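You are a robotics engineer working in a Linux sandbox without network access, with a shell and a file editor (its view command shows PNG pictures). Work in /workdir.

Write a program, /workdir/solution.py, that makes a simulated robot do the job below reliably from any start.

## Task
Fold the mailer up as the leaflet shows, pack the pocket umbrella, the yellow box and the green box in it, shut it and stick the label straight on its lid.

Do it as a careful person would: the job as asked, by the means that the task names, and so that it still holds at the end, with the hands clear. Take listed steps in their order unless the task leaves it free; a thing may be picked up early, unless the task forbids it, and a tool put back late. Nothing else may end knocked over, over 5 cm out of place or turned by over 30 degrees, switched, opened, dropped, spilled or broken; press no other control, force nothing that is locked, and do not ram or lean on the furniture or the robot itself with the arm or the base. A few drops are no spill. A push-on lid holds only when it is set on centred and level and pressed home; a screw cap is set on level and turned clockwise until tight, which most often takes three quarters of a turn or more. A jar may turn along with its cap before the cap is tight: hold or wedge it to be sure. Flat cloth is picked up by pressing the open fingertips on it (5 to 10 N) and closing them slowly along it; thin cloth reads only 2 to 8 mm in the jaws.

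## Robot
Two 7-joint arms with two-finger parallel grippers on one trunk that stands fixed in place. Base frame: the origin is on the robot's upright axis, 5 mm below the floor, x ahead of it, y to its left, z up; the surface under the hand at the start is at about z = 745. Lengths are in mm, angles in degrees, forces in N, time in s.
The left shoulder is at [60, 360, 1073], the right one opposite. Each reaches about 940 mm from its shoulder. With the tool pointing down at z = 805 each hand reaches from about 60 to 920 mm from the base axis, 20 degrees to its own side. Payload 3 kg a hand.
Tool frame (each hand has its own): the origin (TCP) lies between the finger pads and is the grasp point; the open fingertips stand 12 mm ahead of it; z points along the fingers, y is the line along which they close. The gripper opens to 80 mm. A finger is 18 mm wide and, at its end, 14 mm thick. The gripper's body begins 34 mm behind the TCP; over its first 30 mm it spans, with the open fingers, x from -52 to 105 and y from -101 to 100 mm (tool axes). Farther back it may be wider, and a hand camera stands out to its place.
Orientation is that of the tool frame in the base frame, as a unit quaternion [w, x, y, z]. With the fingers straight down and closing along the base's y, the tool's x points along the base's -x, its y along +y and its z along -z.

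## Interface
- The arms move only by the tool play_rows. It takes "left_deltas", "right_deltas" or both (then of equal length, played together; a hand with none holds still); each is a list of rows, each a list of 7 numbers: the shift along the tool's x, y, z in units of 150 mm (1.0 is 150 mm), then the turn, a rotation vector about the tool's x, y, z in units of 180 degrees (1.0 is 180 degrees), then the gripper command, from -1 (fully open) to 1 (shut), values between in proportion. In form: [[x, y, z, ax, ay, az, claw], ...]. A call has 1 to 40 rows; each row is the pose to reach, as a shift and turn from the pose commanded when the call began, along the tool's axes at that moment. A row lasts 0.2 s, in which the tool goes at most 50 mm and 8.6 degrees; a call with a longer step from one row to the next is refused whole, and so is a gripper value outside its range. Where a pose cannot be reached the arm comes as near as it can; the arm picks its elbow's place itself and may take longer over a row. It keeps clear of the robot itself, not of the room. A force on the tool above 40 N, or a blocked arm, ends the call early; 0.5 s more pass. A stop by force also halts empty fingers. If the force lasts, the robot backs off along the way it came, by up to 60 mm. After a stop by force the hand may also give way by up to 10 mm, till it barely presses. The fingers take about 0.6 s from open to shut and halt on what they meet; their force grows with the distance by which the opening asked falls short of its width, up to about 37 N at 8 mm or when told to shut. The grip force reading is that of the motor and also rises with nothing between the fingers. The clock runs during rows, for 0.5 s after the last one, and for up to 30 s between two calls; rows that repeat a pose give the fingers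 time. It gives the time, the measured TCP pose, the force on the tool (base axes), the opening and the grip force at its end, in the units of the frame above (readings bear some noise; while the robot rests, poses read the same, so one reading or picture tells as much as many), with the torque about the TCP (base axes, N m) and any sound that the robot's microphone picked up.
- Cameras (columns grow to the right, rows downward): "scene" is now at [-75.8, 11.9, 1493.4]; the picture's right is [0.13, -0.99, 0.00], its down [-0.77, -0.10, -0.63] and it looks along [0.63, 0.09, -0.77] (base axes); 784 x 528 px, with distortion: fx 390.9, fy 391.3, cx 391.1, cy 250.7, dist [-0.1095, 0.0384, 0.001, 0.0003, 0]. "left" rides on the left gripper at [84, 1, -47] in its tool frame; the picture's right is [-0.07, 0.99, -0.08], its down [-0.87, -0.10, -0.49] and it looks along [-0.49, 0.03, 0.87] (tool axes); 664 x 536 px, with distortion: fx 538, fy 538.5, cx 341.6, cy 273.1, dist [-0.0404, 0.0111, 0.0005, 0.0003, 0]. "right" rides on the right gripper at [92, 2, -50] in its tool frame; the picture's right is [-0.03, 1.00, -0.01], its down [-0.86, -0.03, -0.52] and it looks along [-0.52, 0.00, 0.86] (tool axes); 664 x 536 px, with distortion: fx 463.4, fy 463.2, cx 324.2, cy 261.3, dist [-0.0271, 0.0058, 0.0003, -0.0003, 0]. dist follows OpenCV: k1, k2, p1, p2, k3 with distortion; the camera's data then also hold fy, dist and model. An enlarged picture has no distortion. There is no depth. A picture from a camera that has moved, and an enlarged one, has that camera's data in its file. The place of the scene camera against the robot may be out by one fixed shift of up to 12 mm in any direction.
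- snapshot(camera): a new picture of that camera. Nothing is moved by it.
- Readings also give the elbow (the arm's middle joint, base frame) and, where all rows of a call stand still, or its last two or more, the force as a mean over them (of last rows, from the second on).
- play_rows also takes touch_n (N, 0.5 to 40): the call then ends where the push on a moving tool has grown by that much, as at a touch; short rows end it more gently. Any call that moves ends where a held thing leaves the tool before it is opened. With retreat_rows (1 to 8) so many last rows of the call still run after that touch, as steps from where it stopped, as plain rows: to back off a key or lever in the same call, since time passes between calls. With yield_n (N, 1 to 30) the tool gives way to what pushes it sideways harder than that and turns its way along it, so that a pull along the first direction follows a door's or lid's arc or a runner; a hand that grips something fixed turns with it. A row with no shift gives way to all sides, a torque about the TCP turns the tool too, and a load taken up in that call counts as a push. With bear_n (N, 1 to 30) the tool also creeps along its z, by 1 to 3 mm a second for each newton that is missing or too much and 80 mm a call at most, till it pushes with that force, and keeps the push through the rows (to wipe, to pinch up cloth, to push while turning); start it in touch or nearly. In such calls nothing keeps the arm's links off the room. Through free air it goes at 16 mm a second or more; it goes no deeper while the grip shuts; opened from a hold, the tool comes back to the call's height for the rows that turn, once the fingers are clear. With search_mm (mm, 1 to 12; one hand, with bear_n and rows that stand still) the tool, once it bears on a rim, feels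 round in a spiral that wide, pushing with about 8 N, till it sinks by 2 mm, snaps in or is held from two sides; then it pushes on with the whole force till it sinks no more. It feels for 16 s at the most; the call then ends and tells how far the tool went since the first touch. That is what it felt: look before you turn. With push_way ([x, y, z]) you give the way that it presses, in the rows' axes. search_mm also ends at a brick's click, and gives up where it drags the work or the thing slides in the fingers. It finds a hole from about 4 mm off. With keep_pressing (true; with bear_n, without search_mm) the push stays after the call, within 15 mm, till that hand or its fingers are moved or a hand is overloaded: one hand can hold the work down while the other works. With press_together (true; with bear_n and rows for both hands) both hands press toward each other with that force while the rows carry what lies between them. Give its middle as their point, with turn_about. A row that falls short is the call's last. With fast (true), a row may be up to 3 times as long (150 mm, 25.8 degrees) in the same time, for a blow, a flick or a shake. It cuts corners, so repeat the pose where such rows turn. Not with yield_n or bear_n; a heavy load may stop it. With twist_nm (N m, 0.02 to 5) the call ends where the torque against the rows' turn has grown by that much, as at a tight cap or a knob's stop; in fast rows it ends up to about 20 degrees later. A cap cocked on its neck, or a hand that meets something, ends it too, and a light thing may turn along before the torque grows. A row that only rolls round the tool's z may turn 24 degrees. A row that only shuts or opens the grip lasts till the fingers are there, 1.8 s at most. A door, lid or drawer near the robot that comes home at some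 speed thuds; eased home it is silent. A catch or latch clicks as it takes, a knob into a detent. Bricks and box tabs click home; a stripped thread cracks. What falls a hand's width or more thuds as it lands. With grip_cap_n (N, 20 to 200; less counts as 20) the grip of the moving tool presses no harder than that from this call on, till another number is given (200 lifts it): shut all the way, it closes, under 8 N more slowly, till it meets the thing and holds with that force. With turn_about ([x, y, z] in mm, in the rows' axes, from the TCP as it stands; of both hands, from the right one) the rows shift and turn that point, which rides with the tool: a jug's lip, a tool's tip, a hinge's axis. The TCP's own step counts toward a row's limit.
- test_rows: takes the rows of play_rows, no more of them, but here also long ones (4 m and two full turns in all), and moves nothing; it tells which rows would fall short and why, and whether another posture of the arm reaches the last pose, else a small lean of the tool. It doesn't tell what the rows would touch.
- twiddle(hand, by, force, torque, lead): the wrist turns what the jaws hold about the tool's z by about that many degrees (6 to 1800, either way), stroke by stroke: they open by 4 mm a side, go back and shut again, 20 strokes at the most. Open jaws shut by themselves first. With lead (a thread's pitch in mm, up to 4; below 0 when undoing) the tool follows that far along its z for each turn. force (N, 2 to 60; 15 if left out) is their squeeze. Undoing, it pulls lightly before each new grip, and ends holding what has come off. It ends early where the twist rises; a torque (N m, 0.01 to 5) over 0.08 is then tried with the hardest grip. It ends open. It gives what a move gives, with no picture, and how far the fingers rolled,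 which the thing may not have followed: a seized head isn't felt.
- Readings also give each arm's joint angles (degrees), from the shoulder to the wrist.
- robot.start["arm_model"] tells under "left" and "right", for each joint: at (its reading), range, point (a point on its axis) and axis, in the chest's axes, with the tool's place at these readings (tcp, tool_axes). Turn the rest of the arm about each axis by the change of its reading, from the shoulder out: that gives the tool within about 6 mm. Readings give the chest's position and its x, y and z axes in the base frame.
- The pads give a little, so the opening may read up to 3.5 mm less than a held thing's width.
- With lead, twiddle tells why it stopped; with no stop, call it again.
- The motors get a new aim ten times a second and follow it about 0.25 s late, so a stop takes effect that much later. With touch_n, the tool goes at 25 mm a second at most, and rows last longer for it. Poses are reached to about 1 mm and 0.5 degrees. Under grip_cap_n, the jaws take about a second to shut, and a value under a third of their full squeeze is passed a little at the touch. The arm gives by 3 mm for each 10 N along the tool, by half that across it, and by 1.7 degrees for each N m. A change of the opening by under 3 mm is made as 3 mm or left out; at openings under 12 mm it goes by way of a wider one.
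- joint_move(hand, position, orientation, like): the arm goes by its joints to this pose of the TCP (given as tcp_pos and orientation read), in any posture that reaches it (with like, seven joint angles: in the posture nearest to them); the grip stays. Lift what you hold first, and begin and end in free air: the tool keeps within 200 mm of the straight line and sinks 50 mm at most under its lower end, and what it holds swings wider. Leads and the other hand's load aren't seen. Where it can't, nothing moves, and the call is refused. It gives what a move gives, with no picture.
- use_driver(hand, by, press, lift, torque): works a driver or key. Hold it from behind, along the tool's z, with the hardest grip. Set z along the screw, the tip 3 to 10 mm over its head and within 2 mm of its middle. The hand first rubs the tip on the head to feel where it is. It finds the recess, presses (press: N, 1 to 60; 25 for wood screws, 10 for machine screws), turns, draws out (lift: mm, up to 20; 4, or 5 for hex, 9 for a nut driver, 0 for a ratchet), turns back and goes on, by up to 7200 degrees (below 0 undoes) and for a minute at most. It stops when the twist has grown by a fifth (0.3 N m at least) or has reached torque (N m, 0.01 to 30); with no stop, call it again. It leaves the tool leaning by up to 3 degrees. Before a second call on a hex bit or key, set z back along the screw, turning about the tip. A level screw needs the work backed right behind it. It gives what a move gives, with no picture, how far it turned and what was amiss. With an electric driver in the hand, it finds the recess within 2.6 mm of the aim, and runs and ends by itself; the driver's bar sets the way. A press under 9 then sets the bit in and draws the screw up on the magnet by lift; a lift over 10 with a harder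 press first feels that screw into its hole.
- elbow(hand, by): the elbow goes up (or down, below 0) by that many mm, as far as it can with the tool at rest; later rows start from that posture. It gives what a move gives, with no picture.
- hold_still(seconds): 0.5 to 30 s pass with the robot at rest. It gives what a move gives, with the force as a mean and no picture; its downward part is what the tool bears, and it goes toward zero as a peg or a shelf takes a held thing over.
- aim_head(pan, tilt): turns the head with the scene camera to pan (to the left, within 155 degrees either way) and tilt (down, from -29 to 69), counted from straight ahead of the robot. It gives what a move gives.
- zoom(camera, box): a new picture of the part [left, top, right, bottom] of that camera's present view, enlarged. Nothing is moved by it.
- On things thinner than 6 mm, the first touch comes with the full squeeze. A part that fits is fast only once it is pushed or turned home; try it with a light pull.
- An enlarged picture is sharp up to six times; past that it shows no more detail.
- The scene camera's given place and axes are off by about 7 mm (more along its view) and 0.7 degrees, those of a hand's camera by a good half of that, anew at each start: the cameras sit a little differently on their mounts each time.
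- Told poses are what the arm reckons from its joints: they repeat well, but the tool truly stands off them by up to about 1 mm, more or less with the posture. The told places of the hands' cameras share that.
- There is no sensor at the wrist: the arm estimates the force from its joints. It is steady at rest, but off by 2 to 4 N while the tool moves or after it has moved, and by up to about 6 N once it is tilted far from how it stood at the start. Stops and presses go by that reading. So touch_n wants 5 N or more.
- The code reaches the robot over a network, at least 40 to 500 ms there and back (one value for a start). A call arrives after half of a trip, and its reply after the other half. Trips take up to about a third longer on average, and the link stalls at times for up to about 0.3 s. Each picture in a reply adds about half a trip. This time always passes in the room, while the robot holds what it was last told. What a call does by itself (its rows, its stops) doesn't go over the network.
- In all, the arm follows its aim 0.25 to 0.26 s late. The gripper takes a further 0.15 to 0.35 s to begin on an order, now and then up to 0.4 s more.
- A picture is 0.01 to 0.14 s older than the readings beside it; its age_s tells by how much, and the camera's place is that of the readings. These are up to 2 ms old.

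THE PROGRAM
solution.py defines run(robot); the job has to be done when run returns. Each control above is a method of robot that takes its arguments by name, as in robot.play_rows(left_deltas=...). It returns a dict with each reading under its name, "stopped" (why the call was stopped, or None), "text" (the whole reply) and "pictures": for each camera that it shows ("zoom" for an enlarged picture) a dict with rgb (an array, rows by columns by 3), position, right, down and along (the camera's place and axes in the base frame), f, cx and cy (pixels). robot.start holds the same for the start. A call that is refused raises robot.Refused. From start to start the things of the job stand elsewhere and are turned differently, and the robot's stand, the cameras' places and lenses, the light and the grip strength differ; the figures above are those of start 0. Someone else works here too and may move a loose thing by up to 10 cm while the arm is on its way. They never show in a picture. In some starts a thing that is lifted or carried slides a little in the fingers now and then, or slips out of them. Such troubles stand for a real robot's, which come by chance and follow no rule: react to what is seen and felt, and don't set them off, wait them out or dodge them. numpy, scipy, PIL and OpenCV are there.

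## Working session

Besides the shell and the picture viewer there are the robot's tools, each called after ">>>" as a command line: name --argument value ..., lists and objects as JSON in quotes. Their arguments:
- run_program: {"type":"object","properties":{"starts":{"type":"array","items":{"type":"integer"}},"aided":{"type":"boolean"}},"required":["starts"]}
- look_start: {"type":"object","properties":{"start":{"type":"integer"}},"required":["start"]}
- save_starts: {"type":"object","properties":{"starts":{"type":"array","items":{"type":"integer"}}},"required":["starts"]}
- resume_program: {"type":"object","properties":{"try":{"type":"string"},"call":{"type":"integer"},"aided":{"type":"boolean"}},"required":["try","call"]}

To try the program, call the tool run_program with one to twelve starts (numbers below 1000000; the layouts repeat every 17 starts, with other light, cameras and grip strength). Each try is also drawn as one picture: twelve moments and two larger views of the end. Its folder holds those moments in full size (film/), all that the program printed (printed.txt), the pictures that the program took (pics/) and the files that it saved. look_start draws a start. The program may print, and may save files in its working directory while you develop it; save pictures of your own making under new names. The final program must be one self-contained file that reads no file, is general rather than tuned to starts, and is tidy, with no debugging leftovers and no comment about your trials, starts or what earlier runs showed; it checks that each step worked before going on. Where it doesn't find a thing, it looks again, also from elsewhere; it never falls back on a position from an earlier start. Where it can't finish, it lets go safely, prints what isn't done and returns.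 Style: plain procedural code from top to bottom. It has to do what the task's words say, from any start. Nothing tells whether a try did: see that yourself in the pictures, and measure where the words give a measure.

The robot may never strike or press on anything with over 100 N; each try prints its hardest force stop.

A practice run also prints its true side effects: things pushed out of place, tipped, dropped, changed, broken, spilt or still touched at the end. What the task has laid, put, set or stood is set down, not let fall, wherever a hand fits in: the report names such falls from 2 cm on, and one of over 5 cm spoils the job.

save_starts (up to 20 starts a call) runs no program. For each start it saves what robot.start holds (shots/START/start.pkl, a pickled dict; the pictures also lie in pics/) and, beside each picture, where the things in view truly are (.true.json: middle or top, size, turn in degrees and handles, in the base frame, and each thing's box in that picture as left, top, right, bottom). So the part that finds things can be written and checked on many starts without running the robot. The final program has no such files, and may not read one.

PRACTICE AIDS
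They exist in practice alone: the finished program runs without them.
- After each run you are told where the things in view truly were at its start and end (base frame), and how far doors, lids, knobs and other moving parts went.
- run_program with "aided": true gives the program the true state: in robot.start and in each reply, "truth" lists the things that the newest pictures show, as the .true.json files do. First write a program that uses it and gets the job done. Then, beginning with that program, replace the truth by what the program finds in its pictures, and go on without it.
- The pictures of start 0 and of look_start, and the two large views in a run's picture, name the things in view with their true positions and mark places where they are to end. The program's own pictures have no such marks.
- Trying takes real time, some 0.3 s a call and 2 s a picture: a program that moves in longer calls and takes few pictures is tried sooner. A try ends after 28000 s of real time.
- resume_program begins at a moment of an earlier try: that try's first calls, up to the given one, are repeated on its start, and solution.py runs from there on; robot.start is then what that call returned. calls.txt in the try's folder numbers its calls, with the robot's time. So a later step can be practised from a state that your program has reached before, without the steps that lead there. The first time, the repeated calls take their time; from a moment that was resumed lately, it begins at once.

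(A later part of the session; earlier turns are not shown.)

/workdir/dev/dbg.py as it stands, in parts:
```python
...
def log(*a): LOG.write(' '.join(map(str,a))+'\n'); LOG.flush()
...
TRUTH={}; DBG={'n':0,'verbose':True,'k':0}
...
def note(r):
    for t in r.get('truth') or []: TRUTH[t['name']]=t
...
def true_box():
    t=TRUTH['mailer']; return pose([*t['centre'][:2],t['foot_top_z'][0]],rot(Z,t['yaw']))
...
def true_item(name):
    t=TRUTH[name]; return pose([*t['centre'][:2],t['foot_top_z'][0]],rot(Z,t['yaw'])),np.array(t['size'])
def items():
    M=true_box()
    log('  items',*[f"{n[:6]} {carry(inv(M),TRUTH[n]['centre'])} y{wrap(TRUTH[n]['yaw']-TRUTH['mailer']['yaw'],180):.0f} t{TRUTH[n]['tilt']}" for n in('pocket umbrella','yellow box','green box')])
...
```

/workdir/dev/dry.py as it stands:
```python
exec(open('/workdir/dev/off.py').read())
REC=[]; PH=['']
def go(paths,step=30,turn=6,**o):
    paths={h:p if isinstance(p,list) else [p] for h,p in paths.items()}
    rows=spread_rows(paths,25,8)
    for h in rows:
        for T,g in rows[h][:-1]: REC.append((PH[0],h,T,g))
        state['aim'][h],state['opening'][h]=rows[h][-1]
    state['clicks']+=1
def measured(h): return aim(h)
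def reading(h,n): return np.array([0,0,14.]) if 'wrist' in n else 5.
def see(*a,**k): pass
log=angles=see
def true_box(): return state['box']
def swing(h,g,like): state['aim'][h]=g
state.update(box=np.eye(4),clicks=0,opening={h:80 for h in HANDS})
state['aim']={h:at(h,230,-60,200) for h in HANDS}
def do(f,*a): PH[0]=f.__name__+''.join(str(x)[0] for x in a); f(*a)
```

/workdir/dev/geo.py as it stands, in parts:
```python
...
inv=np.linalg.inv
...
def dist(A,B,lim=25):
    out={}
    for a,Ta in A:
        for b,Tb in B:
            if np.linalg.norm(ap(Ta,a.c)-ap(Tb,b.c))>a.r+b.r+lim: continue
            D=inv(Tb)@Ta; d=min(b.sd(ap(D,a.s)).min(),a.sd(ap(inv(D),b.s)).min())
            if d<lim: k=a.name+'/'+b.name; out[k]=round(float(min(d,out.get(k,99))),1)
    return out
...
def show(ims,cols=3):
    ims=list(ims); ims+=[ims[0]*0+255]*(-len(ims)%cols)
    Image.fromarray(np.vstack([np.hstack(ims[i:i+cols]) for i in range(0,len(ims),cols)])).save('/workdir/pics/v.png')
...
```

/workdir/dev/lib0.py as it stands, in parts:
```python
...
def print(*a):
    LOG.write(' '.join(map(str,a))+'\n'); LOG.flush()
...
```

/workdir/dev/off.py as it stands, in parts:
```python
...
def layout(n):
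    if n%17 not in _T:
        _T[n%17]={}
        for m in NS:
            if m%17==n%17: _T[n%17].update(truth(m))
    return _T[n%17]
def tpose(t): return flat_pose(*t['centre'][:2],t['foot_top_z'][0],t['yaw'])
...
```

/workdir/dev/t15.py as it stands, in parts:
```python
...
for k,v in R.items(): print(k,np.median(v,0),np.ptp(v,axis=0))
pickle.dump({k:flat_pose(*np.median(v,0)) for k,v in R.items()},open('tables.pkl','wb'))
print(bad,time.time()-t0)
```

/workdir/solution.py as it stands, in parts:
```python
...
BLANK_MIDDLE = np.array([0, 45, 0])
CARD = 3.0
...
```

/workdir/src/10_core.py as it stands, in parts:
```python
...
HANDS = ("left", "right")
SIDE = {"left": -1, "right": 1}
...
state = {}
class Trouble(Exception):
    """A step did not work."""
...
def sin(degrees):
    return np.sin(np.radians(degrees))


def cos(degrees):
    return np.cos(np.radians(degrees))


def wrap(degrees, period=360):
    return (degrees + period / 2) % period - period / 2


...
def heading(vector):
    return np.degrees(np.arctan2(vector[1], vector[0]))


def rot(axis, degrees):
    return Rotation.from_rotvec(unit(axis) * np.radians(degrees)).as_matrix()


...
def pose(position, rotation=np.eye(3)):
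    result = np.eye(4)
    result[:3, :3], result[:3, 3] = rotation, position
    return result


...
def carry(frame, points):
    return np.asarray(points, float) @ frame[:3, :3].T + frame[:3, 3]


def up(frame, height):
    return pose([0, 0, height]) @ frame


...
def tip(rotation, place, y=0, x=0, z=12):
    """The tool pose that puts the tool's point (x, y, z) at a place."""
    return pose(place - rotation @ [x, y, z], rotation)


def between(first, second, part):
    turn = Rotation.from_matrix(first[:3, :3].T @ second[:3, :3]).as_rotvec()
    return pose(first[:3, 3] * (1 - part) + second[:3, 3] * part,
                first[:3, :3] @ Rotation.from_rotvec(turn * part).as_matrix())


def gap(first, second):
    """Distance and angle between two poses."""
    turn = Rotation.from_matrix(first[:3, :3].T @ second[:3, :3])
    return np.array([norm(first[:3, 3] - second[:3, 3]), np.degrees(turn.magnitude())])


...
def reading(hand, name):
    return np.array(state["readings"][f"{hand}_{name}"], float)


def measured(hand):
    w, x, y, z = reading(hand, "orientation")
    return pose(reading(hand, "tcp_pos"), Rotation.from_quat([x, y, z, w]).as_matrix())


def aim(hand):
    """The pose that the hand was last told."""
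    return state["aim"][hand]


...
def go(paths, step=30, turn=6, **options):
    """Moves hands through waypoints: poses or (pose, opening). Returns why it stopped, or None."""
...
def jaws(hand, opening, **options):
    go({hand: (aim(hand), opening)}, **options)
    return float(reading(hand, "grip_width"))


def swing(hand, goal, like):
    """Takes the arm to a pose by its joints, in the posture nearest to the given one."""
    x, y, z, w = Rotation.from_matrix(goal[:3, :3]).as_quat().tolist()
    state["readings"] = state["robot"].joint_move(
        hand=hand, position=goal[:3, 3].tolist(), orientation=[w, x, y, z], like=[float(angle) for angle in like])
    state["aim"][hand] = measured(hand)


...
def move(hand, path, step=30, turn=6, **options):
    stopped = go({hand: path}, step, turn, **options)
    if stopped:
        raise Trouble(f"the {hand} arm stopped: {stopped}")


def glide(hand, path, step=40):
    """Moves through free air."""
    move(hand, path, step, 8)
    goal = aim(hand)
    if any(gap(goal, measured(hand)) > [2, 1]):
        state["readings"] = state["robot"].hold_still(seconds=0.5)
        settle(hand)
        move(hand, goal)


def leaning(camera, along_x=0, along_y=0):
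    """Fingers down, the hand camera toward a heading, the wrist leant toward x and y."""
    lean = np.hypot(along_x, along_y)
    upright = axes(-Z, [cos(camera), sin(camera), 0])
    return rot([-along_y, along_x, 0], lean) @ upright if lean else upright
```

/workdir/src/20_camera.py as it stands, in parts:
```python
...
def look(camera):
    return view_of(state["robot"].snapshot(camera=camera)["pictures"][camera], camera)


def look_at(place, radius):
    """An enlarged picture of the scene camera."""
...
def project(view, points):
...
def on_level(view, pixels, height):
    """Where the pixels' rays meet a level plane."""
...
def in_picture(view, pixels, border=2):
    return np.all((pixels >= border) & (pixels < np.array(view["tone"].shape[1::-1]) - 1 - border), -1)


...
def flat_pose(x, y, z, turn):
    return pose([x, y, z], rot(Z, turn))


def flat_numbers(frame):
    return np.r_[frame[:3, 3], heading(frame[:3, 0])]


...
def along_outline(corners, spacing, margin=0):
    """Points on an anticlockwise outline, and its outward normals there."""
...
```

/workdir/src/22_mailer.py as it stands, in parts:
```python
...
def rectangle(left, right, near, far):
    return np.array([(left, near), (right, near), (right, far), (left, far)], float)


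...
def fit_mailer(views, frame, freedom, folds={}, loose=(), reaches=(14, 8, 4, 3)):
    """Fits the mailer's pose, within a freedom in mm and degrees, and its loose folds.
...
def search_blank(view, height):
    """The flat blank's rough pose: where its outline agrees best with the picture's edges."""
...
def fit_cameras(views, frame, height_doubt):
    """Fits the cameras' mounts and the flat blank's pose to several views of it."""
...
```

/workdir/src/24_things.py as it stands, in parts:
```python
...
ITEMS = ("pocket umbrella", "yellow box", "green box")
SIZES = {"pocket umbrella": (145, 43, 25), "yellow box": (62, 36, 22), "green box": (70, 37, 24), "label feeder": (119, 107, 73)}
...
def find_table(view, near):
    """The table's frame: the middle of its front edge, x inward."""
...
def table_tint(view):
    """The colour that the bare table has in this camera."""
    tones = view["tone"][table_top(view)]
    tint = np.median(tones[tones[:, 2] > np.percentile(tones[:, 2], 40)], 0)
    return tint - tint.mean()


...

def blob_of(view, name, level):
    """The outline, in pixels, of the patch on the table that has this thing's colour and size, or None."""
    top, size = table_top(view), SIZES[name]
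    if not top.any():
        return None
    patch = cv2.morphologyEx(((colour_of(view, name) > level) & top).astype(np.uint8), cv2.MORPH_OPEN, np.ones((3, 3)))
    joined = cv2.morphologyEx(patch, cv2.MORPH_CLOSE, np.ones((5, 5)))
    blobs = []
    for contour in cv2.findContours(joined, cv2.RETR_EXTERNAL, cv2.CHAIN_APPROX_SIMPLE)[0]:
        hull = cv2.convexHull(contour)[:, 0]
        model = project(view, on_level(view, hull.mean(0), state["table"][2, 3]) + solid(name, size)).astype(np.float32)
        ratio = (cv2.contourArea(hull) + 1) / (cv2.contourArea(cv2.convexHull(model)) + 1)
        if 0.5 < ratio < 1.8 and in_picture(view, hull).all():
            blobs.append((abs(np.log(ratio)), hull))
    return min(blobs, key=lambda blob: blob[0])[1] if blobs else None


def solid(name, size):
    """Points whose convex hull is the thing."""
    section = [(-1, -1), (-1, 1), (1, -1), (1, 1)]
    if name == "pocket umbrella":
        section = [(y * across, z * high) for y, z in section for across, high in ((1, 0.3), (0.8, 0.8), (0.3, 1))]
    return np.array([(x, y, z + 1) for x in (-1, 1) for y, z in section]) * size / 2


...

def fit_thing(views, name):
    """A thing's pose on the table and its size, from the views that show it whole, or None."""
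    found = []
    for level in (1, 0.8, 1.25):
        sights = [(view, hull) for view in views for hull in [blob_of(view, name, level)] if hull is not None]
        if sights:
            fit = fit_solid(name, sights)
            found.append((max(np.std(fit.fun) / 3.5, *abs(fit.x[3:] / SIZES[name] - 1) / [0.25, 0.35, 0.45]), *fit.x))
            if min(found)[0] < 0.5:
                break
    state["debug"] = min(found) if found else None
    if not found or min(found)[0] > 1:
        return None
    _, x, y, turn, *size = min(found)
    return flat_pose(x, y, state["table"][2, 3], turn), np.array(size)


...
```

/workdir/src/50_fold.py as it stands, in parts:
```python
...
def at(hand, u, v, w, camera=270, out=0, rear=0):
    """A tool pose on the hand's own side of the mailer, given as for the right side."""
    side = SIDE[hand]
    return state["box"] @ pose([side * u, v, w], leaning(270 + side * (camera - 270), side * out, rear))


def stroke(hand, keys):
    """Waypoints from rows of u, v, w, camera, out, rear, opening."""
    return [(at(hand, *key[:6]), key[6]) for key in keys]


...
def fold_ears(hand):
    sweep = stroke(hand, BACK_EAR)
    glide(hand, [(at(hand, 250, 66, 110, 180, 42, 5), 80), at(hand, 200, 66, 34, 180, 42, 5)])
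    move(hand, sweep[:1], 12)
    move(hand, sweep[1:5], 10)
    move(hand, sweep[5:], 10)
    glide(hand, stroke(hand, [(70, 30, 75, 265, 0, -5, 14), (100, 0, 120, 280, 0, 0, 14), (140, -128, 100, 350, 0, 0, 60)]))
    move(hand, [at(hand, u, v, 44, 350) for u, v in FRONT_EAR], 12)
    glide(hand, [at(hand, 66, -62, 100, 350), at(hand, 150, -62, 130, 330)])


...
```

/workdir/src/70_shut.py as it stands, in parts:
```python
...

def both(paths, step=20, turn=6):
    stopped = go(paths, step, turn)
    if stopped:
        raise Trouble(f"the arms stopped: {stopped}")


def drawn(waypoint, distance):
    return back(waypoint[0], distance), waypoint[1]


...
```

```bash
cd /workdir
python3 - <<'E'
s=open('src/24_things.py').read()
s=s.replace('''        model = project(view, on_level(view, hull.mean(0), state["table"][2, 3]) + solid(name, size)).astype(np.float32)
        ratio = (cv2.contourArea(hull) + 1) / (cv2.contourArea(cv2.convexHull(model)) + 1)
        if 0.5 < ratio < 1.8 and in_picture(view, hull).all():
''','''        middle = on_level(view, hull.mean(0), state["table"][2, 3])[0]
        model = project(view, middle + solid(name, size)).astype(np.float32)
        ratio = (cv2.contourArea(hull) + 1) / (cv2.contourArea(cv2.convexHull(model)) + 1)
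        if 0.5 < ratio < 1.8 and in_picture(view, hull).all() and (near is None or norm(middle - near) < 150):
''').replace('def blob_of(view, name, level):','def blob_of(view, name, level, near):').replace('def fit_thing(views, name):','def fit_thing(views, name, near=None):').replace('blob_of(view, name, level)]','blob_of(view, name, level, near)]')
open('src/24_things.py','w').write(s)
s=open('src/70_shut.py').read()
a=s.index('def both'); b=s.index('def drawn'); both=s[a:b]; open('src/70_shut.py','w').write(s[:a]+s[b:])
s=open('src/10_core.py').read(); s=s.replace('def glide',both+'def glide'); open('src/10_core.py','w').write(s)
E
cat > src/30_survey.py <<'E'


# ---------------------------------------------------------------- looking round

def withdraw(*hands):
    """Takes hands up and out of the scene camera's view, into an easy posture."""
    both({hand: up(aim(hand), max(0, state["table"][2, 3] + 200 - aim(hand)[2, 3])) for hand in hands}, 45)
    for hand in hands:
        rest = pose([390, -440 * SIDE[hand], 1090], leaning(180 + 90 * SIDE[hand]))
        if any(gap(aim(hand), rest) > 5):
            swing(hand, rest, [5, -30, -15, 145, -10, 65, -90])


def feel(hand, goal, force=6):
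    """Goes down slowly till the fingers touch, and tells how far above the goal that was."""
    if not go({hand: up(goal, -10)}, 2, touch_n=force):
        raise Trouble(f"the {hand} hand felt nothing under it")
    return measured(hand)[2, 3] - goal[2, 3] + 0.3 * reading(hand, "wrist_force")[2]


def find_blank():
    """Finds the flat blank anywhere on the table."""
    state["scene"] = look("scene")
    rough = search_blank(state["scene"], state["table"][2, 3])
    return fit_mailer([look_at(carry(rough, BLANK_MIDDLE), 270)], rough, [20, 20, 0 if "tint" in state else 20, 0, 0, 5])[::2]


def calibrate():
    """Finds the blank and the table, and calibrates the cameras on the blank from several sides."""
    for head in (None, (0, 55), (20, 45), (-20, 45)):
        if head:
            state["robot"].aim_head(pan=head[0], tilt=head[1])
        blank, share = find_blank()
        if share > 0.45:
            break
    else:
        raise Trouble("the flat mailer was not found")
    middle = carry(blank, BLANK_MIDDLE)
    views, heights = [look_at(middle, 270)], []
    for hand, side in SIDE.items():
        for camera in 180 + side * np.array([120, 30, -60]):
            glide(hand, (pose(middle + [100 * cos(camera) - 40, 100 * sin(camera) - 60 * side, 280], leaning(camera)), 80))
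            views.append(look(hand))
        blank = fit_cameras(views, blank, 15)
        spot = tip(leaning(180 + 45 * side), carry(blank, BLANK_MIDDLE) + [40, -40 * side, CARD])
        glide(hand, (up(spot, 22), 0))
        heights.append(blank[2, 3] + feel(hand, spot))
        withdraw(hand)
    log("heights", heights)
    blank[2, 3] = np.mean(heights)
    state["box"] = fit_cameras(views, blank, 0)
    views = {camera: look(camera) for camera in state["mount"]}
    state["table"] = find_table(views["scene"], carry(state["box"], BLANK_MIDDLE))
    state["tint"] = {camera: table_tint(view) for camera, view in views.items()}


def nearest_hand(place):
    return "left" if place[1, 3] > state["box"][1, 3] else "right"


def find(name):
    """Finds a thing on the table with the scene camera or, failing that, with the hands' cameras."""
    found = fit_thing([look("scene")], name)
    if found:
        found = fit_thing([look_at(found[0][:3, 3] + 15 * Z, 130)], name, found[0][:3, 3])
    for aside in (None, 400, 200):
        for hand in HANDS:
            if not found:
                withdraw(hand)
                if aside:
                    glide(hand, state["table"] @ pose([300, -aside * SIDE[hand], 340], leaning(0)))
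                found = fit_thing([look(hand)], name) or fit_thing([look("scene")], name)
                withdraw(hand)
    if not found:
        raise Trouble(f"the {name} was not found")
    state["things"][name] = found
    return found
E
cat > src/35_room.py <<'E'


# ---------------------------------------------------------------- room to work in
# Zones are rectangles (left, right, near, far) of the mailer's frame that the card or the hands sweep low down.

BLANK_ZONE = [(-229, 229, -62, 62), (-205, 205, -120, 120), (-142, 142, 120, 235), (-89, 89, 235, 292)]
CAGE_ZONE = BLANK_ZONE + [(-275, 275, -92, 92), (-193, 193, -180, 180)]
SIDE_ZONE = {"right": [(-229, 305, -200, 180), (0, 400, -50, 20)], "left": [(-305, 229, -200, 180), (-400, 0, -50, 20)]}
LOW_ZONE = [(-280, 280, -190, 215), (-380, 380, -45, 15)]
LID_ZONE = [(-275, 275, -80, 240), (-200, 200, -170, 0)]

HAND_POINTS = np.array([(x, y, z) for x in (-22, 22) for y in range(-101, 102, 20) for z in (-36, -70)]
                       + [(x, y, z) for x, z in ((-52, -42), (-52, -80), (75, -34), (105, -34), (105, -64)) for y in (-20, 20)]
                       + [(x, side * y, z) for x in (-10, 10) for side in (-1, 1) for y, z in ((20, 12), (53, 12), (70, -25))])


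def clearance(frames, zone, points):
    """How far the points stay outside a zone, for each of the zone's frames."""
    frames = np.reshape(frames, (-1, 4, 4))
    local = (points - frames[:, None, :3, 3]) @ frames[:, :3, :3]
    u, v = local[..., :1], local[..., 1:2]
    left, right, near, far = np.transpose(zone)
    return np.max([left - u, u - right, near - v, v - far], 0).min((1, 2))


def footprint(name):
    """A thing's frame and its zone in it."""
    place, size = state["things"][name]
    if name == "label feeder":
        return state["label"], [(-61, 61, -22, 98), (-31, 31, -46, 0)]
    return place, [(-size[0] / 2 - 2, size[0] / 2 + 2, -size[1] / 2 - 3, size[1] / 2 + 3)]


def rim_of(name):
    frame, zone = footprint(name)
    return carry(frame, np.vstack([np.r_[along_outline(rectangle(*part), 15)[0], np.c_[rectangle(*part), np.zeros(4)]]
                                   for part in zone]))


def hand_clearance(poses, names):
    """How far a hand at these poses stays from these things."""
    points = np.vstack([carry(tool, HAND_POINTS) for tool in poses])
    gaps = [50]
    for name in names:
        low = points[points[:, 2] < state["table"][2, 3] + SIZES[name][2] + 8]
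        if len(low):
            gaps.append(clearance(*footprint(name), low)[0])
    return min(gaps)


def strain(hand, wrists):
    """How far wrist positions lie outside the range in which the arm works well."""
    distance = norm(wrists - np.array([60, -360 * SIDE[hand], 1073]), axis=-1)
    return np.maximum(430 - distance, 0) + 3 * np.maximum(distance - 750, 0)


def twist(hand, tool):
    """How far a hand is turned about its fingers from the middle of its range."""
    return wrap(heading(tool[:3, 0]) - heading(tool[:3, 3] - [60, -360 * SIDE[hand], 0]) - 180 - 55 * SIDE[hand])


def work_place(zone, wrists):
    """The mailer's pose that keeps a zone off the feeder and suits both arms best."""
    table = state["table"]
    frames = np.array([flat_pose(*carry(table, [depth, aside, 0]), turn) for depth in range(90, 201, 10)
                       for aside in range(-200, 301, 10) for turn in range(-110, -69, 5)])
    cost = (0.3 * abs(frames[:, 0, 3] - 490) + 0.2 * abs(frames[:, 1, 3]) + 100 * abs(frames[:, 0, 0])
            + 20 * np.maximum(15 - clearance(frames, zone, rim_of("label feeder")), 0))
    for hand in HANDS:
        points = (np.array(wrists) * [SIDE[hand], 1, 1]) @ frames[:, :3, :3].transpose(0, 2, 1) + frames[:, None, :3, 3]
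        cost += strain(hand, points).max(1)
    return frames[cost.argmin()]


def blank_route():
    """Poses that turn the blank's lid away from the robot and leave its front edge just over the table's."""
    table, start = state["table"], inv(state["table"]) @ state["box"]
    corners = np.vstack([panel[3] for panel in PANELS.values()])
    first, turn = heading(start[:3, 0]), wrap(-90 - heading(start[:3, 0]))
    asides = carry(start, BLANK_MIDDLE)[1], carry(inv(table), [table[0, 3] + 100, 70, 0])[1]
    route = [state["box"]]
    for part in np.linspace(0, 1, int(abs(turn) / 5) + 4):
        turned = rot(Z, first + part * turn)
        depths = corners @ turned[0, :2]
        place = [184 - (depths.min() + depths.max()) / 2, np.interp(part, [0, 1], asides) - turned[1] @ BLANK_MIDDLE, 0]
        frames = np.array([table @ pose(place + shift * Y, turned) for shift in range(0, 400, 3)])
        route.append(frames[np.argmax(clearance(frames, CAGE_ZONE, rim_of("label feeder")) > 15)])
    return [between(route[0], route[1], part) for part in (0, 0.25, 0.5, 0.75)] + route[1:]


def plan_work():
    state["route"] = blank_route()
    side_wrists = [(75, -62, 250), (390, -15, 200), (340, 85, 190), (140, -128, 250)]
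    state["places"] = {hand: work_place(SIDE_ZONE[hand], side_wrists) for hand in HANDS}
    state["places"]["lid"] = work_place(LID_ZONE, [(250, -50, 270), (300, 150, 230), (240, 270, 180), (0, -100, 270)])


def room_for(name, place, turning):
    """How clear an item at this place is of the work, and how much room it leaves the hand that takes it."""
    rim = carry(place @ inv(state["things"][name][0]), rim_of(name))
    gaps = [clearance(list(state["places"].values()), LOW_ZONE, rim).min(),
            clearance(*footprint("label feeder"), place[None, :3, 3])[0] - 115]
    if turning:
        gaps.append(clearance(state["route"], BLANK_ZONE, rim).min())
    return min(gaps + [clearance(*footprint(other), rim)[0] - 20 for other in state["things"] if other != name])


def parking_place(hand, name, turning):
    """The nearest place on the hand's side where the item is out of the way."""
    place, size = state["things"][name]
    border = int(size[0] / 2) + 30
    spots = [carry(state["table"], [depth, -SIDE[hand] * aside, 0]) for aside in range(600 - border, 100, -20)
             for depth in range(border, (560 if aside > 330 + border else 440) - border, 20)]
    return min((pose(spot, place[:3, :3]) for spot in spots),
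               key=lambda spot: 0.2 * gap(spot, place)[0] + strain(hand, spot[:3, 3] + 230 * Z)
               + 10 * max(25 - room_for(name, spot, turning), 0))
E
cat > src/40_start.py <<'E'


# ---------------------------------------------------------------- taking things up

def grasps(hand, name, packing):
    """The ways to take an item, as (cost, waypoints): along or across it, upright or leaning."""
    place, size = state["things"][name]
    middle = place[:3, 3] + (4 if name == "pocket umbrella" else size[2] - 15) * Z
    found = []
    for quarter in range(4):
        upright = leaning(heading(place[:3, 0]) + 90 * quarter)
        if quarter % 2 and name != "pocket umbrella":
            # One finger first slides the box a little, so that the other is sure to pass its far end.
            tilted, along = upright @ rot(X, 17), upright[:, 1]
            end = middle + along * size[0] / 2
            found.append((30, 80, [tip(tilted, end + 8 * along, 40), tip(tilted, end - 3 * along, 40),
                                   tip(upright, end - 3 * along, 40), tip(upright, middle - 3 * along)]))
        elif quarter % 2 == 0 and (name == "pocket umbrella" or not packing):
            for lean, tilt in [(0, 0)] if packing else [(0, 0), (20, 0), (35, 0), (-15, 0), (0, 20), (0, -20)]:
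                grasp = tip(upright @ rot(Y, lean) @ rot(X, tilt), middle + 0.4 * abs(tilt) * Z)
                found.append((abs(lean) + 3 * abs(tilt), size[1] + 26, [grasp]))
    others = [other for other in state["things"] if other != name]
    return min(found, key=lambda way: way[0] + 0.1 * abs(twist(hand, way[2][0])) + 10 * max(abs(twist(hand, way[2][0])) - 140, 0)
               + 20 * max(8 - hand_clearance(way[2], others), 0))[1:]


def turn_to(hand, goal):
    """Waypoints to a pose that turn the hand the way its wrist allows."""
    start = aim(hand)
    halfway = between(start, goal, 0.5)
    if abs(twist(hand, goal) - twist(hand, start)) > 120:
        halfway = pose(halfway[:3, 3], leaning(0))
        halfway = pose(halfway[:3, 3], leaning((twist(hand, start) + twist(hand, goal)) / 2 - twist(hand, halfway)))
    return [halfway, goal]


def take(hand, name, packing):
    """Looks at an item from close by, grips it, and tells how wide the grip is."""
    for attempt in range(4):
        expected = state["things"][name][0][:3, 3]
        opening, way = grasps(hand, name, packing)
        over = pose(expected + 175 * Z, leaning(heading(way[-1][:3, 0]))) @ pose(20 * X)
        glide(hand, [(waypoint, 80) for waypoint in turn_to(hand, over)])
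        views = [look(hand), look_at(expected, 130)]
        keep(name[:5], views)
        found = fit_thing(views, name, expected) or fit_thing(views[:1], name, expected)
        state["things"][name] = found or find(name)
        opening, way = grasps(hand, name, packing)
        if norm(state["things"][name][0][:3, 3] - expected) < 25:
            break
    check_item(name)
    glide(hand, turn_to(hand, up(way[0], 100)) + [(up(way[0], 35), opening)])
    move(hand, way[0], 6, touch_n=12)
    move(hand, way, 6, 3)
    width = jaws(hand, 0, grip_cap_n=20)
    if abs(width - state["things"][name][1][0 if len(way) > 1 else 1]) > 9:
        raise Trouble(f"the {name} is not in the fingers")
    return width


def park(name, turning):
    hand = nearest_hand(state["things"][name][0])
    width = take(hand, name, False)
    place, size = state["things"][name]
    spot, grasp = parking_place(hand, name, turning), aim(hand)
    goal = spot @ inv(place) @ grasp
    low = clearance(*footprint("label feeder"), np.linspace(place[:3, 3], spot[:3, 3], 20))[0] > size[0] / 2 + 30
    height = 42 if low else 95
    move(hand, [up(grasp, height), up(goal, height), up(goal, 12)], 25)
    go({hand: up(goal, 0.5)}, 4, touch_n=8)
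    jaws(hand, min(width + 20, 80))
    glide(hand, up(aim(hand), 130))
    state["things"][name] = spot, size
    check_item(name)


def clear_room():
    for attempt in range(6):
        blocking = [name for name in ITEMS if room_for(name, state["things"][name][0], True) < 5]
        if not blocking:
            return
        log("park", blocking)
        park(blocking[-1], True)


# ---------------------------------------------------------------- turning the blank

def in_corner(corner, quarter, clear=0):
    """The shut fingers standing in the corner between an ear and a side wall, in the mailer's frame."""
    half = np.array([9, 13.8] if quarter % 2 == 0 else [13.8, 9])
    return tip(leaning(90 * quarter), np.r_[corner * ([159.5, 63.5] + half + clear), 0.7])


def plan_stroke(route):
    """The right hand's corner, with the left hand opposite, that takes the blank farthest along its route."""
    strokes = []
    for corner in np.array([(1, 1), (1, -1), (-1, 1), (-1, -1)]):
        slants = np.array([abs(wrap(heading(frame[:2, :2] @ (corner * [170, 75])) + 90)) for frame in route])
        count = np.argmax(np.r_[slants, 180] > 72)
        strokes.append((count - slants[:count].max(initial=0) / 100, count, corner))
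    _, count, corner = max(strokes, key=lambda stroke: stroke[0])
    return route[:count], corner


def push_blank(route):
    """Slides the blank between two fingers in opposite corners."""
    route, corner = plan_stroke(route)
    corners, quarters = {hand: corner * SIDE[hand] for hand in HANDS}, {}
    for hand in HANDS:
        def cost(quarter):
            poses = [route[0] @ in_corner(corners[hand], quarter, 7)] + [frame @ in_corner(corners[hand], quarter) for frame in route]
            turned = max(abs(twist(hand, tool)) for tool in poses)
            return turned + 30 * max(turned - 150, 0) + 20 * max(10 - hand_clearance(poses, ["label feeder"]), 0)
        quarters[hand] = min(range(4), key=cost)
        log(hand, corners[hand], quarters[hand], [int(cost(q)) for q in range(4)])

    def stand(hand, frame, clear=0, height=0):
        return up(frame @ in_corner(corners[hand], quarters[hand], clear), height)

    both({hand: [(waypoint, 0) for waypoint in turn_to(hand, stand(hand, route[0], 7, 120))] for hand in HANDS}, 45, 8)
    both({hand: stand(hand, route[0], 7, 30) for hand in HANDS}, 30)
    both({hand: [stand(hand, route[0], 7, 8), stand(hand, route[0], 6), stand(hand, route[0])] for hand in HANDS}, 4)
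    both({hand: [stand(hand, frame) for frame in route] for hand in HANDS}, 18, 6)
    both({hand: [stand(hand, route[-1], 3), stand(hand, route[-1], 4, 8), stand(hand, route[-1], 4, 120)] for hand in HANDS}, 40)
    log("   aimed", flat_numbers(route[-1]))


def turn_blank():
    for attempt in range(7):
        withdraw(*HANDS)
        state["box"], share = find_blank()
        check_box("blank", share)
        if share < 0.45:
            raise Trouble("the flat mailer was lost from sight")
        route = blank_route()
        depth, aside, _, turn = flat_numbers(inv(route[-1] @ pose(np.zeros(3), rot(Z, 90))) @ state["box"])
        if abs(depth) < 5 and abs(aside) < 15 and abs(turn + 90) < 2.5:
            return
        push_blank(route)
    raise Trouble("the blank could not be turned")
E
cat >> dev/dbg.py <<'E'
def keep(name,views):
    DBG['k']+=1
    for i,view in enumerate(views):
        v=dict(view); v['tone']=np.round(np.exp(v['tone'])-6).astype('u1'); v['state']={k:x for k,x in state.items() if k not in('robot','scene')}
        pickle.dump((v,state['readings'],dict(TRUTH)),open('%02d%s%d.view'%(DBG['k'],name,i),'wb')); Image.fromarray(v['tone']).save('%02d%s%d.png'%(DBG['k'],name,i))
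def check_item(name):
    if name in TRUTH: note(state['robot'].snapshot(camera='scene')); p,s=state['things'][name]; P,S=true_item(name); log(f"#{DBG['n']}",name[:6],flat_numbers(p),'err',(p-P)[:2,3],round(wrap(heading(p[:3,0])-heading(P[:3,0]),180),1),s-S)
def check_box(name,share=0):
    log(f"#{DBG['n']}",name,flat_numbers(state['box']),round(share,2),'err',flat_numbers(inv(true_box())@state['box']) if TRUTH else '')
def dump(name):
    log(f"#{DBG['n']} ==",name); pickle.dump({k:x for k,x in state.items() if k not in('robot','readings')},open(name+'.state','wb'))
def restore(run,name):
    import glob; s=pickle.load(open(glob.glob(f'/workdir/runs/{run}*/{name}.state')[0],'rb')); state.update(s)
E
cd dev; cat > t21.py <<'E'
exec(open('off.py').read())
TB=pickle.load(open('tables.pkl','rb')); ims=[]; np.set_printoptions(precision=0)
for n in range(17):
    T=layout(n); state.update(table=TB[n],box=tpose(T['mailer']),label=tpose(T['label']),things={k:(tpose(T[k]),np.array(T[k]['size'])-[0,6*(k[0]=='p'),0]) for k in SIZES}); t0=time.time()
    plan_work(); im=np.full((270,400,3),255,'u1'); px=lambda P:np.int32(np.c_[(800-P[:,1])*.27,(1100-P[:,0])*.27])
    def zone(F,Zs,c):
        for z in Zs: cv2.polylines(im,[px(carry(F,np.c_[rectangle(*z),np.zeros(4)]))],True,c)
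    zone(TB[n],[(0,600,-600,600)],(0,0,0))
    for F in state['route'][::2]: zone(F,BLANK_ZONE,(230,210,180))
    zone(state['route'][-1],BLANK_ZONE,(200,120,0)); zone(state['places']['right'],SIDE_ZONE['right'],(255,0,255)); zone(state['places']['left'],SIDE_ZONE['left'],(0,200,200))
    for k in SIZES: zone(*footprint(k),(255,0,0))
    out=[]
    for a in range(5):
        B=[k for k in ITEMS if room_for(k,state['things'][k][0],True)<5]
        if not B: break
        k=B[-1]; h=nearest_hand(state['things'][k][0]); o,w=grasps(h,k,False); c=hand_clearance(w,[x for x in SIZES if x!=k]); p=parking_place(h,k,True)
        cv2.polylines(im,[px(np.array([state['things'][k][0][:3,3],p[:3,3]]))],False,(0,0,255)); state['things'][k]=p,state['things'][k][1]; zone(*footprint(k),(0,0,255)); out.append(f"{k[0]} n{len(w)} c{c:.0f} z{w[-1][2,2]:.2f} r{room_for(k,p,True):.0f}")
    print(n,flat_numbers(state['route'][-1])[:2],*[flat_numbers(f)[[0,1,3]] for f in state['places'].values()],out,round(time.time()-t0)); cv2.putText(im,str(n),(4,20),0,.6,(0,0,0),2); ims.append(im)
G.show(ims,4)
E
python3 t21.py
```

```text
0 [446.  70.] [544.  32. -90.] [551. 101. -90.] [501.  96. -95.] ['g n1 c50 z-1.00 r40', 'y n1 c45 z-1.00 r36', 'p n1 c50 z-1.00 r30'] 1
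1 [441.  69.] [536.   6. -90.] [543.  66. -90.] [505.  90. -95.] ['y n1 c22 z-1.00 r29', 'p n1 c50 z-1.00 r23'] 1
2 [413.  70.] [515.  -2. -90.] [514. 108. -95.] [515.  28. -90.] ['g n1 c13 z-0.94 r26', 'y n1 c45 z-1.00 r25', 'p n1 c19 z-1.00 r18'] 1
3 [418.  69.] [523.  38. -90.] [515. 118. -90.] [506. 107. -95.] ['g n1 c17 z-1.00 r29', 'y n1 c20 z-1.00 r29', 'p n1 c45 z-1.00 r14'] 1
4 [416.  70.] [518.  60. -90.] [ 520.  330. -110.] [498. 110. -95.] ['g n1 c50 z-1.00 r25', 'y n1 c14 z-1.00 r34', 'p n1 c50 z-1.00 r-36', 'g n1 c10 z-0.94 r-2', 'g n1 c27 z-1.00 r-2'] 2
5 [515.  70.] [548.   1. -90.] [548.   1. -90.] [508.   0. -90.] ['g n1 c50 z-1.00 r28', 'y n1 c50 z-1.00 r27', 'p n1 c50 z-1.00 r28'] 1
6 [386.  69.] [497.   5. -90.] [488.  74. -90.] [491.  54. -90.] ['g n1 c30 z-1.00 r27', 'y n1 c22 z-1.00 r25', 'p n1 c50 z-1.00 r42'] 1
7 [423.  70.] [524.   4. -90.] [525.  74. -95.] [505.  95. -95.] ['g n1 c50 z-1.00 r39', 'y n1 c25 z-1.00 r27', 'p n1 c50 z-1.00 r34'] 1
8 [340.  69.] [452. -31. -90.] [444.  49. -90.] [432. 168. -90.] ['g n1 c50 z-1.00 r26', 'y n1 c50 z-1.00 r30', 'p n1 c50 z-1.00 r13'] 1
9 [381.  70.] [484. 124. -90.] [ 487.  344. -110.] [485. 194. -95.] ['g n1 c36 z-1.00 r25', 'y n1 c50 z-1.00 r28', 'p n1 c50 z-1.00 r-36', 'y n1 c13 z-0.94 r14', 'p n1 c50 z-1.00 r-36'] 2
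10 [367.  70.] [ 497.  342. -110.] [ 497.  342. -110.] [476. 133. -95.] ['g n1 c14 z-0.97 r28', 'y n1 c50 z-1.00 r24', 'p n1 c50 z-1.00 r-43', 'y n4 c23 z-1.00 r-11', 'y n1 c34 z-1.00 r-11'] 2
11 [328. 127.] [ 407.  382. -110.] [ 407.  382. -110.] [425. 183. -90.] ['g n1 c37 z-1.00 r38', 'y n1 c50 z-1.00 r31', 'p n1 c50 z-1.00 r14'] 1
12 [492.  70.] [551.   3. -90.] [584.  72. -90.] [511.   5. -90.] ['g n1 c5 z-0.94 r42', 'y n1 c50 z-1.00 r25', 'p n1 c50 z-1.00 r7'] 1
13 [582.  70.] [573.  -5. -90.] [574.  45. -90.] [573. -15. -80.] ['g n1 c50 z-1.00 r26', 'y n1 c50 z-1.00 r29', 'p n1 c27 z-1.00 r31'] 1
14 [417.  70.] [515.   7. -90.] [519.  87. -90.] [515.   7. -90.] ['g n1 c50 z-1.00 r32', 'y n4 c12 z-1.00 r31', 'p n1 c50 z-1.00 r16'] 1
15 [482.  70.] [547.   3. -90.] [566.  34. -90.] [507.   2. -90.] ['g n1 c50 z-1.00 r32', 'y n1 c30 z-1.00 r31', 'p n1 c50 z-1.00 r44'] 1
16 [437.  69.] [543.   9. -90.] [537.  88. -95.] [506. 106. -95.] ['g n1 c30 z-1.00 r28', 'y n1 c25 z-1.00 r28', 'p n1 c50 z-1.00 r24'] 1
```

View /workdir/pics/v.png

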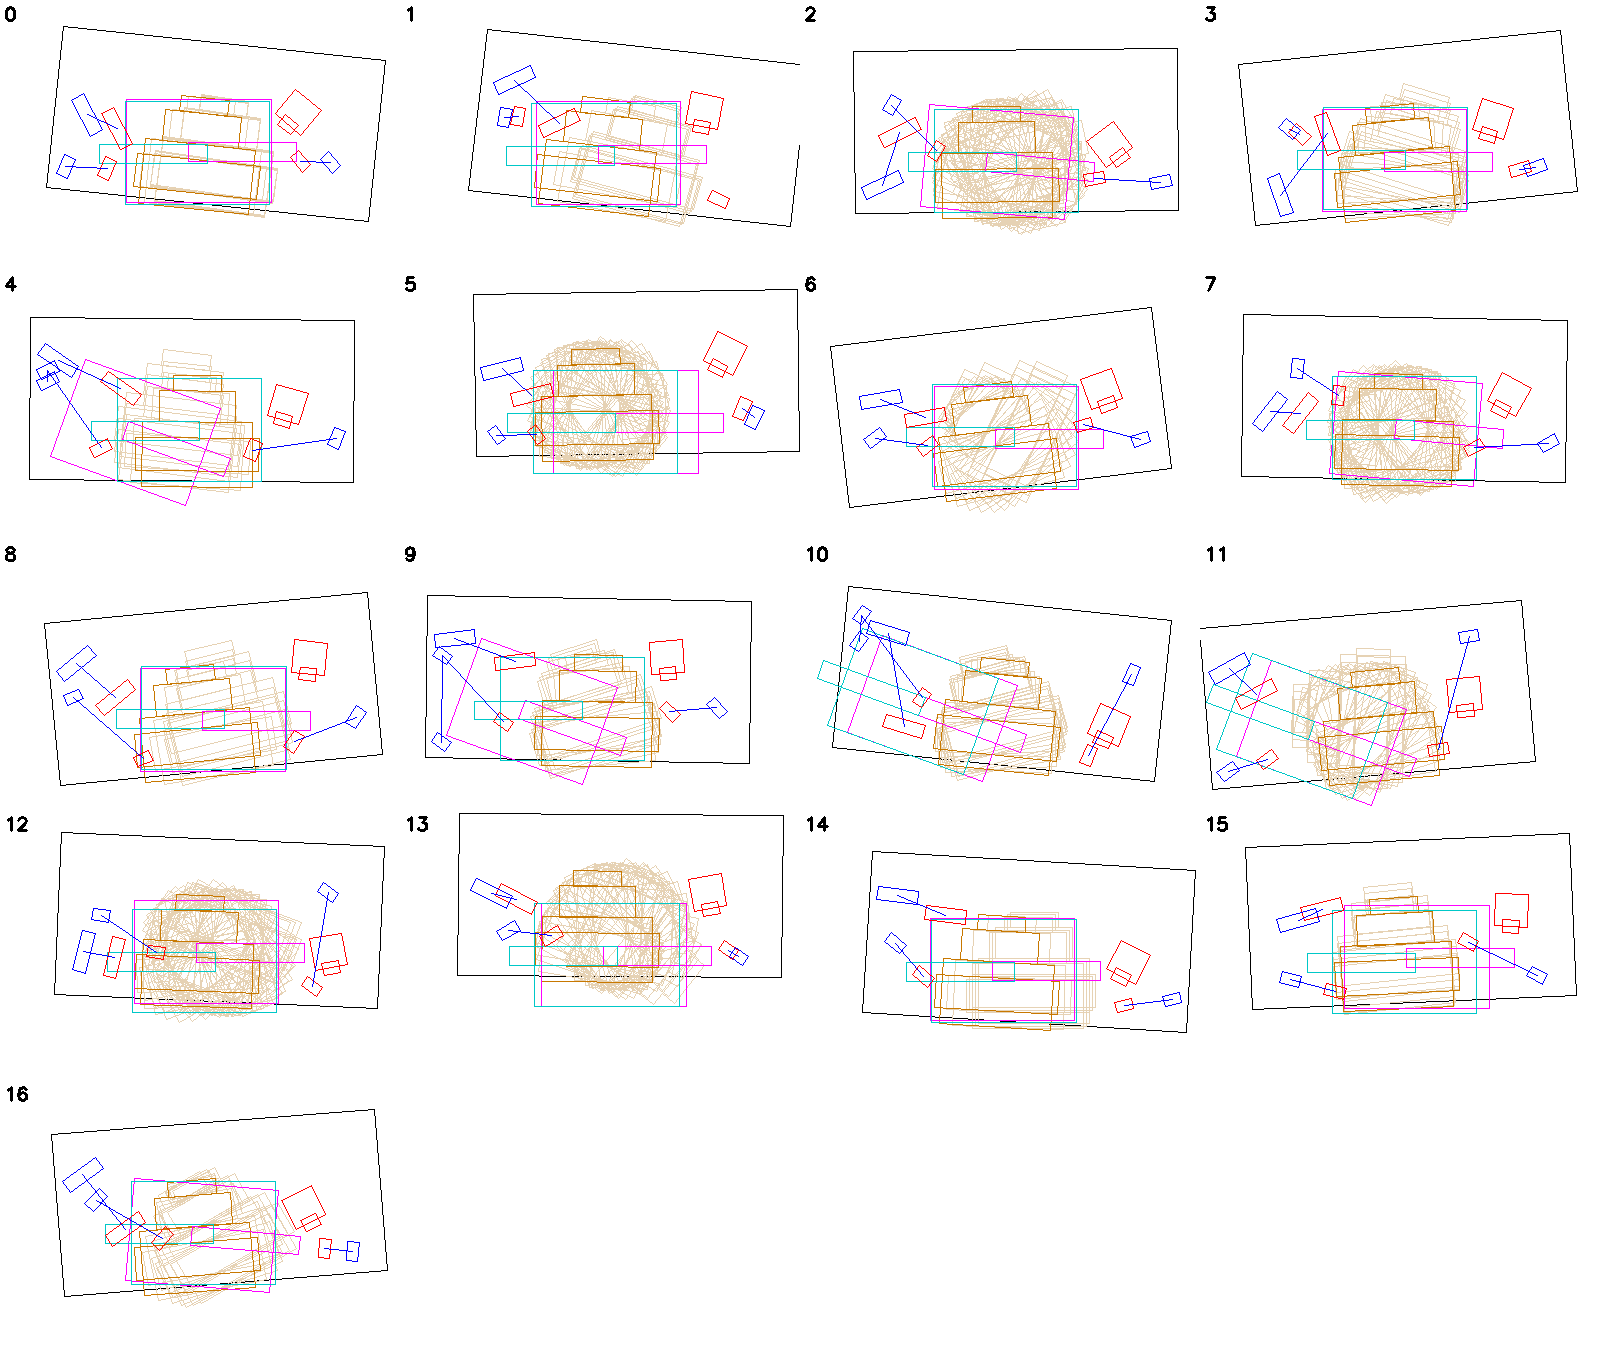

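```bash
cd /workdir/dev; sed -i 's/at(hand, 250, 66, 110, 180, 42, 5), 80), at(hand, 200, 66, 34, 180, 42, 5)/at(hand, 215, 66, 110, 180, 42, 5), 80), at(hand, 180, 66, 50, 180, 42, 5)/' ../src/50_fold.py; cat > t14.py <<'E'
exec(open('dry.py').read())
do(fold_ears,'right');do(crease_door,'right');do(take_front_wall,'right');do(leave_front_wall,'right');do(hold_ears,'right');state['aim']['right']=at('right',230,-60,200);do(roll_side,'right');do(lock_side,'right')
do(hold_tray,'right');do(leave_tray,'right');do(crease_flap,-27);do(crease_wings,-27);do(lower_by_wings,-25);do(tuck_flap)
vs=np.arange(-240,280,30); print(' '*20,' '.join('%4d'%v for v in vs))
for ph in dict.fromkeys(r[0] for r in REC):
    P=np.vstack([G.ap(t,b.s) for p,h,T,g in REC if p==ph and h=='right' for b,t in G.hand(T,g)])
    for w in(82,32):
        if (P[:,2]<w).any(): print('%17s'%ph,w,' '.join('%4d'%P[(P[:,2]<w)&(P[:,1]>=v)&(P[:,1]<v+30),0].max(initial=0) for v in vs).replace('   0','   .'),int(P[P[:,0]>200,2].min()))
B=G.blank(front=90,back=65)
for p,h,T,g in REC[:22]: print(T[:3,3],G.dist(G.hand(T,g),B,12)) if G.dist(G.hand(T,g),B,12) else 0
E
python3 t14.py
```

```text
                     -240 -210 -180 -150 -120  -90  -60  -30    0   30   60   90  120  150  180  210  240  270
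       fold_earsr 82  141  147  242  247  251  242  231  234  250  272  273  272  248  242    .    .    .    . 20
       fold_earsr 32    .    .  143  148  154  160  161  163  170  225  226  226  174    .    .    .    .    . 20
     crease_doorr 82    .    .    .  274  274    .  378  378  377  285    .    .    .    .    .    .    .    . 11
     crease_doorr 32    .    .    .    .    .    .  347  347  347    .    .    .    .    .    .    .    .    . 11
 take_front_wallr 82    .    .   93   92   92  180  352  351  347    .    .    .    .    .    .    .    .    . 53
leave_front_wallr 82    .    .   93   92   92  180  180   90   90    .    .    .    .    .    .    .    .    . 118
       hold_earsr 82    .    .  169  182  181  177  228  228  228  219  117    .    .    .    .    .    .    . 48
       hold_earsr 32    .    .    .    .    .  144  142  141  129    .    .    .    .    .    .    .    .    . 48
       roll_sider 82    .    .    .  128  298  296  395  395  395  309    .    .    .    .    .    .    .    . 14
       roll_sider 32    .    .    .    .    .    .  369  369  369    .    .    .    .    .    .    .    .    . 14
       lock_sider 82    .    .    .  114  114  104  201  201  201  123    .    .    .    .    .    .    .    . 58
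       lock_sider 32    .    .    .    .    .    .    .  132    .    .    .    .    .    .    .    .    .    . 58
       hold_trayr 82    .    .  128  131  131  236  236  131  131  126    .    .    .    .    .    .    .    . 37
       hold_trayr 32    .    .    .    .    .  194  195    .    .    .    .    .    .    .    .    .    .    . 37
      leave_trayr 82    .    .  128  131  131  249  249  131  131  126    .    .    .    .    .    .    .    . 37
      leave_trayr 32    .    .    .    .    .  194  195    .    .    .    .    .    .    .    .    .    .    . 37
     crease_flap- 82    .    .    .    .    .    .    .  173  197  201  137    .    .    .    .    .    .    . 80
    crease_wings- 82    .    .    .    .    .    .    .    .  222  244  262    .    .    .    .    .    .    . 56
  lower_by_wings- 82    .    .    .    .    .  214  228  209    .    .    .    .  165    .    .    .    .    . 55
        tuck_flap 82    .    4  108  125  107  212  228  188  117    .    .    .    .    .    .    .    .    . 66
[150.  66.  26.] {'finger/outR': 12.0}
[153.  56.  28.] {'finger/beR': 5.9}
[153.5  43.   34.5] {'finger/beR': -6.9}
[154.  30.  41.] {'finger/beR': -1.1}
[141.  14.  48.] {'body/wingR': 0.9}
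```

```bash
cd /workdir; python3 - <<'E'
s=open('src/35_room.py').read()
a=s.index('SIDE_ZONE ='); b=s.index('HAND_POINTS =')
s=s[:a]+'''FOLD_ZONE = [(-274, 274, -180, 170), (-298, 298, -122, 40), (-395, 395, -45, 15)]
LID_ZONE = [(-255, 255, -80, 120), (-170, 170, -165, 240)]
LOW_ZONE = [(-240, 240, -165, 200), (-370, 370, -38, 8)]

'''+s[b:]
s=s.replace('np.maximum(430 - distance, 0)','np.maximum(400 - distance, 0)').replace('0.2 * abs(frames[:, 1, 3])','(frames[:, 1, 3] / 16) ** 2').replace('np.maximum(15 - clearance(frames, zone','np.maximum(10 - clearance(frames, zone')
a=s.index('    side_wrists ='); b=s.index('def room_for')
s=s[:a]+'''    state["places"] = {"folding": work_place(FOLD_ZONE, [(75, -62, 250), (390, -15, 200), (140, -100, 250)]),
                       "packing": work_place(LID_ZONE, [(250, -50, 270), (300, 150, 230), (240, 270, 180), (0, -100, 270)])}


'''+s[b:]
open('src/35_room.py','w').write(s)
E
cd dev; sed -i "s/\['right'\],SIDE_ZONE\['right'\]/['folding'],FOLD_ZONE/; s/\['left'\],SIDE_ZONE\['left'\]/['packing'],LID_ZONE/" t21.py; python3 t21.py | sed 's/ n1//g; s/ z-1.00//g'
```

```text
0 [446.  70.] [526.  54. -85.] [492.  17. -90.] ['g c50 r27', 'y c45 r32'] 1
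1 [441.  69.] [509.  30. -90.] [494.  -9. -90.] ['p c50 r27'] 0
2 [413.  70.] [484.  38. -95.] [495.   8. -90.] ['g c13 z-0.94 r26', 'y c45 r26'] 1
3 [418.  69.] [519.  78. -90.] [501.  56. -90.] ['g c17 r29', 'p c5 r27'] 1
4 [416.  70.] [518. 100. -95.] [498.  80. -90.] ['g c50 r33', 'y c14 r27', 'p c50 r27'] 1
5 [515.  70.] [508.   0. -90.] [508.   0. -90.] ['g c50 r28', 'y c50 r38', 'p c50 r28'] 1
6 [386.  69.] [493.  34. -90.] [497.   5. -90.] ['g c30 r31', 'y c22 r40', 'p c50 r25'] 1
7 [423.  70.] [504.  25. -90.] [494.   5. -90.] ['g c50 r31', 'y c25 r27'] 1
8 [340.  69.] [448.   9. -90.] [453. -41. -90.] ['g c50 r33', 'y c50 r29'] 1
9 [381.  70.] [411. -15. -95.] [ 483.   94. -100.] ['g c36 r25', 'p c50 r25'] 1
10 [367.  70.] [467.  54. -75.] [467.  54. -90.] ['g c14 z-0.97 r28', 'y c50 r31', 'p c38 r25'] 1
11 [328. 127.] [406. 171. -90.] [427. 153. -90.] ['g c37 r38'] 0
12 [492.  70.] [491.   6. -95.] [491.  -4. -90.] ['g c5 z-0.94 r42', 'y c50 r35', 'p c50 r33'] 1
13 [582.  70.] [573.   5. -90.] [573. -25. -80.] ['g c50 r25', 'y c50 r30'] 1
14 [417.  70.] [508.  57. -95.] [494.  -2. -90.] ['g c50 r32', 'y n4 c12 r31', 'p c50 r26'] 1
15 [482.  70.] [487.   1. -90.] [497.   1. -90.] ['g c50 r33', 'y c30 r23'] 1
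16 [437.  69.] [510.  46. -90.] [493.   5. -90.] ['g c30 r35', 'y c25 r31', 'p c25 r30'] 1
```

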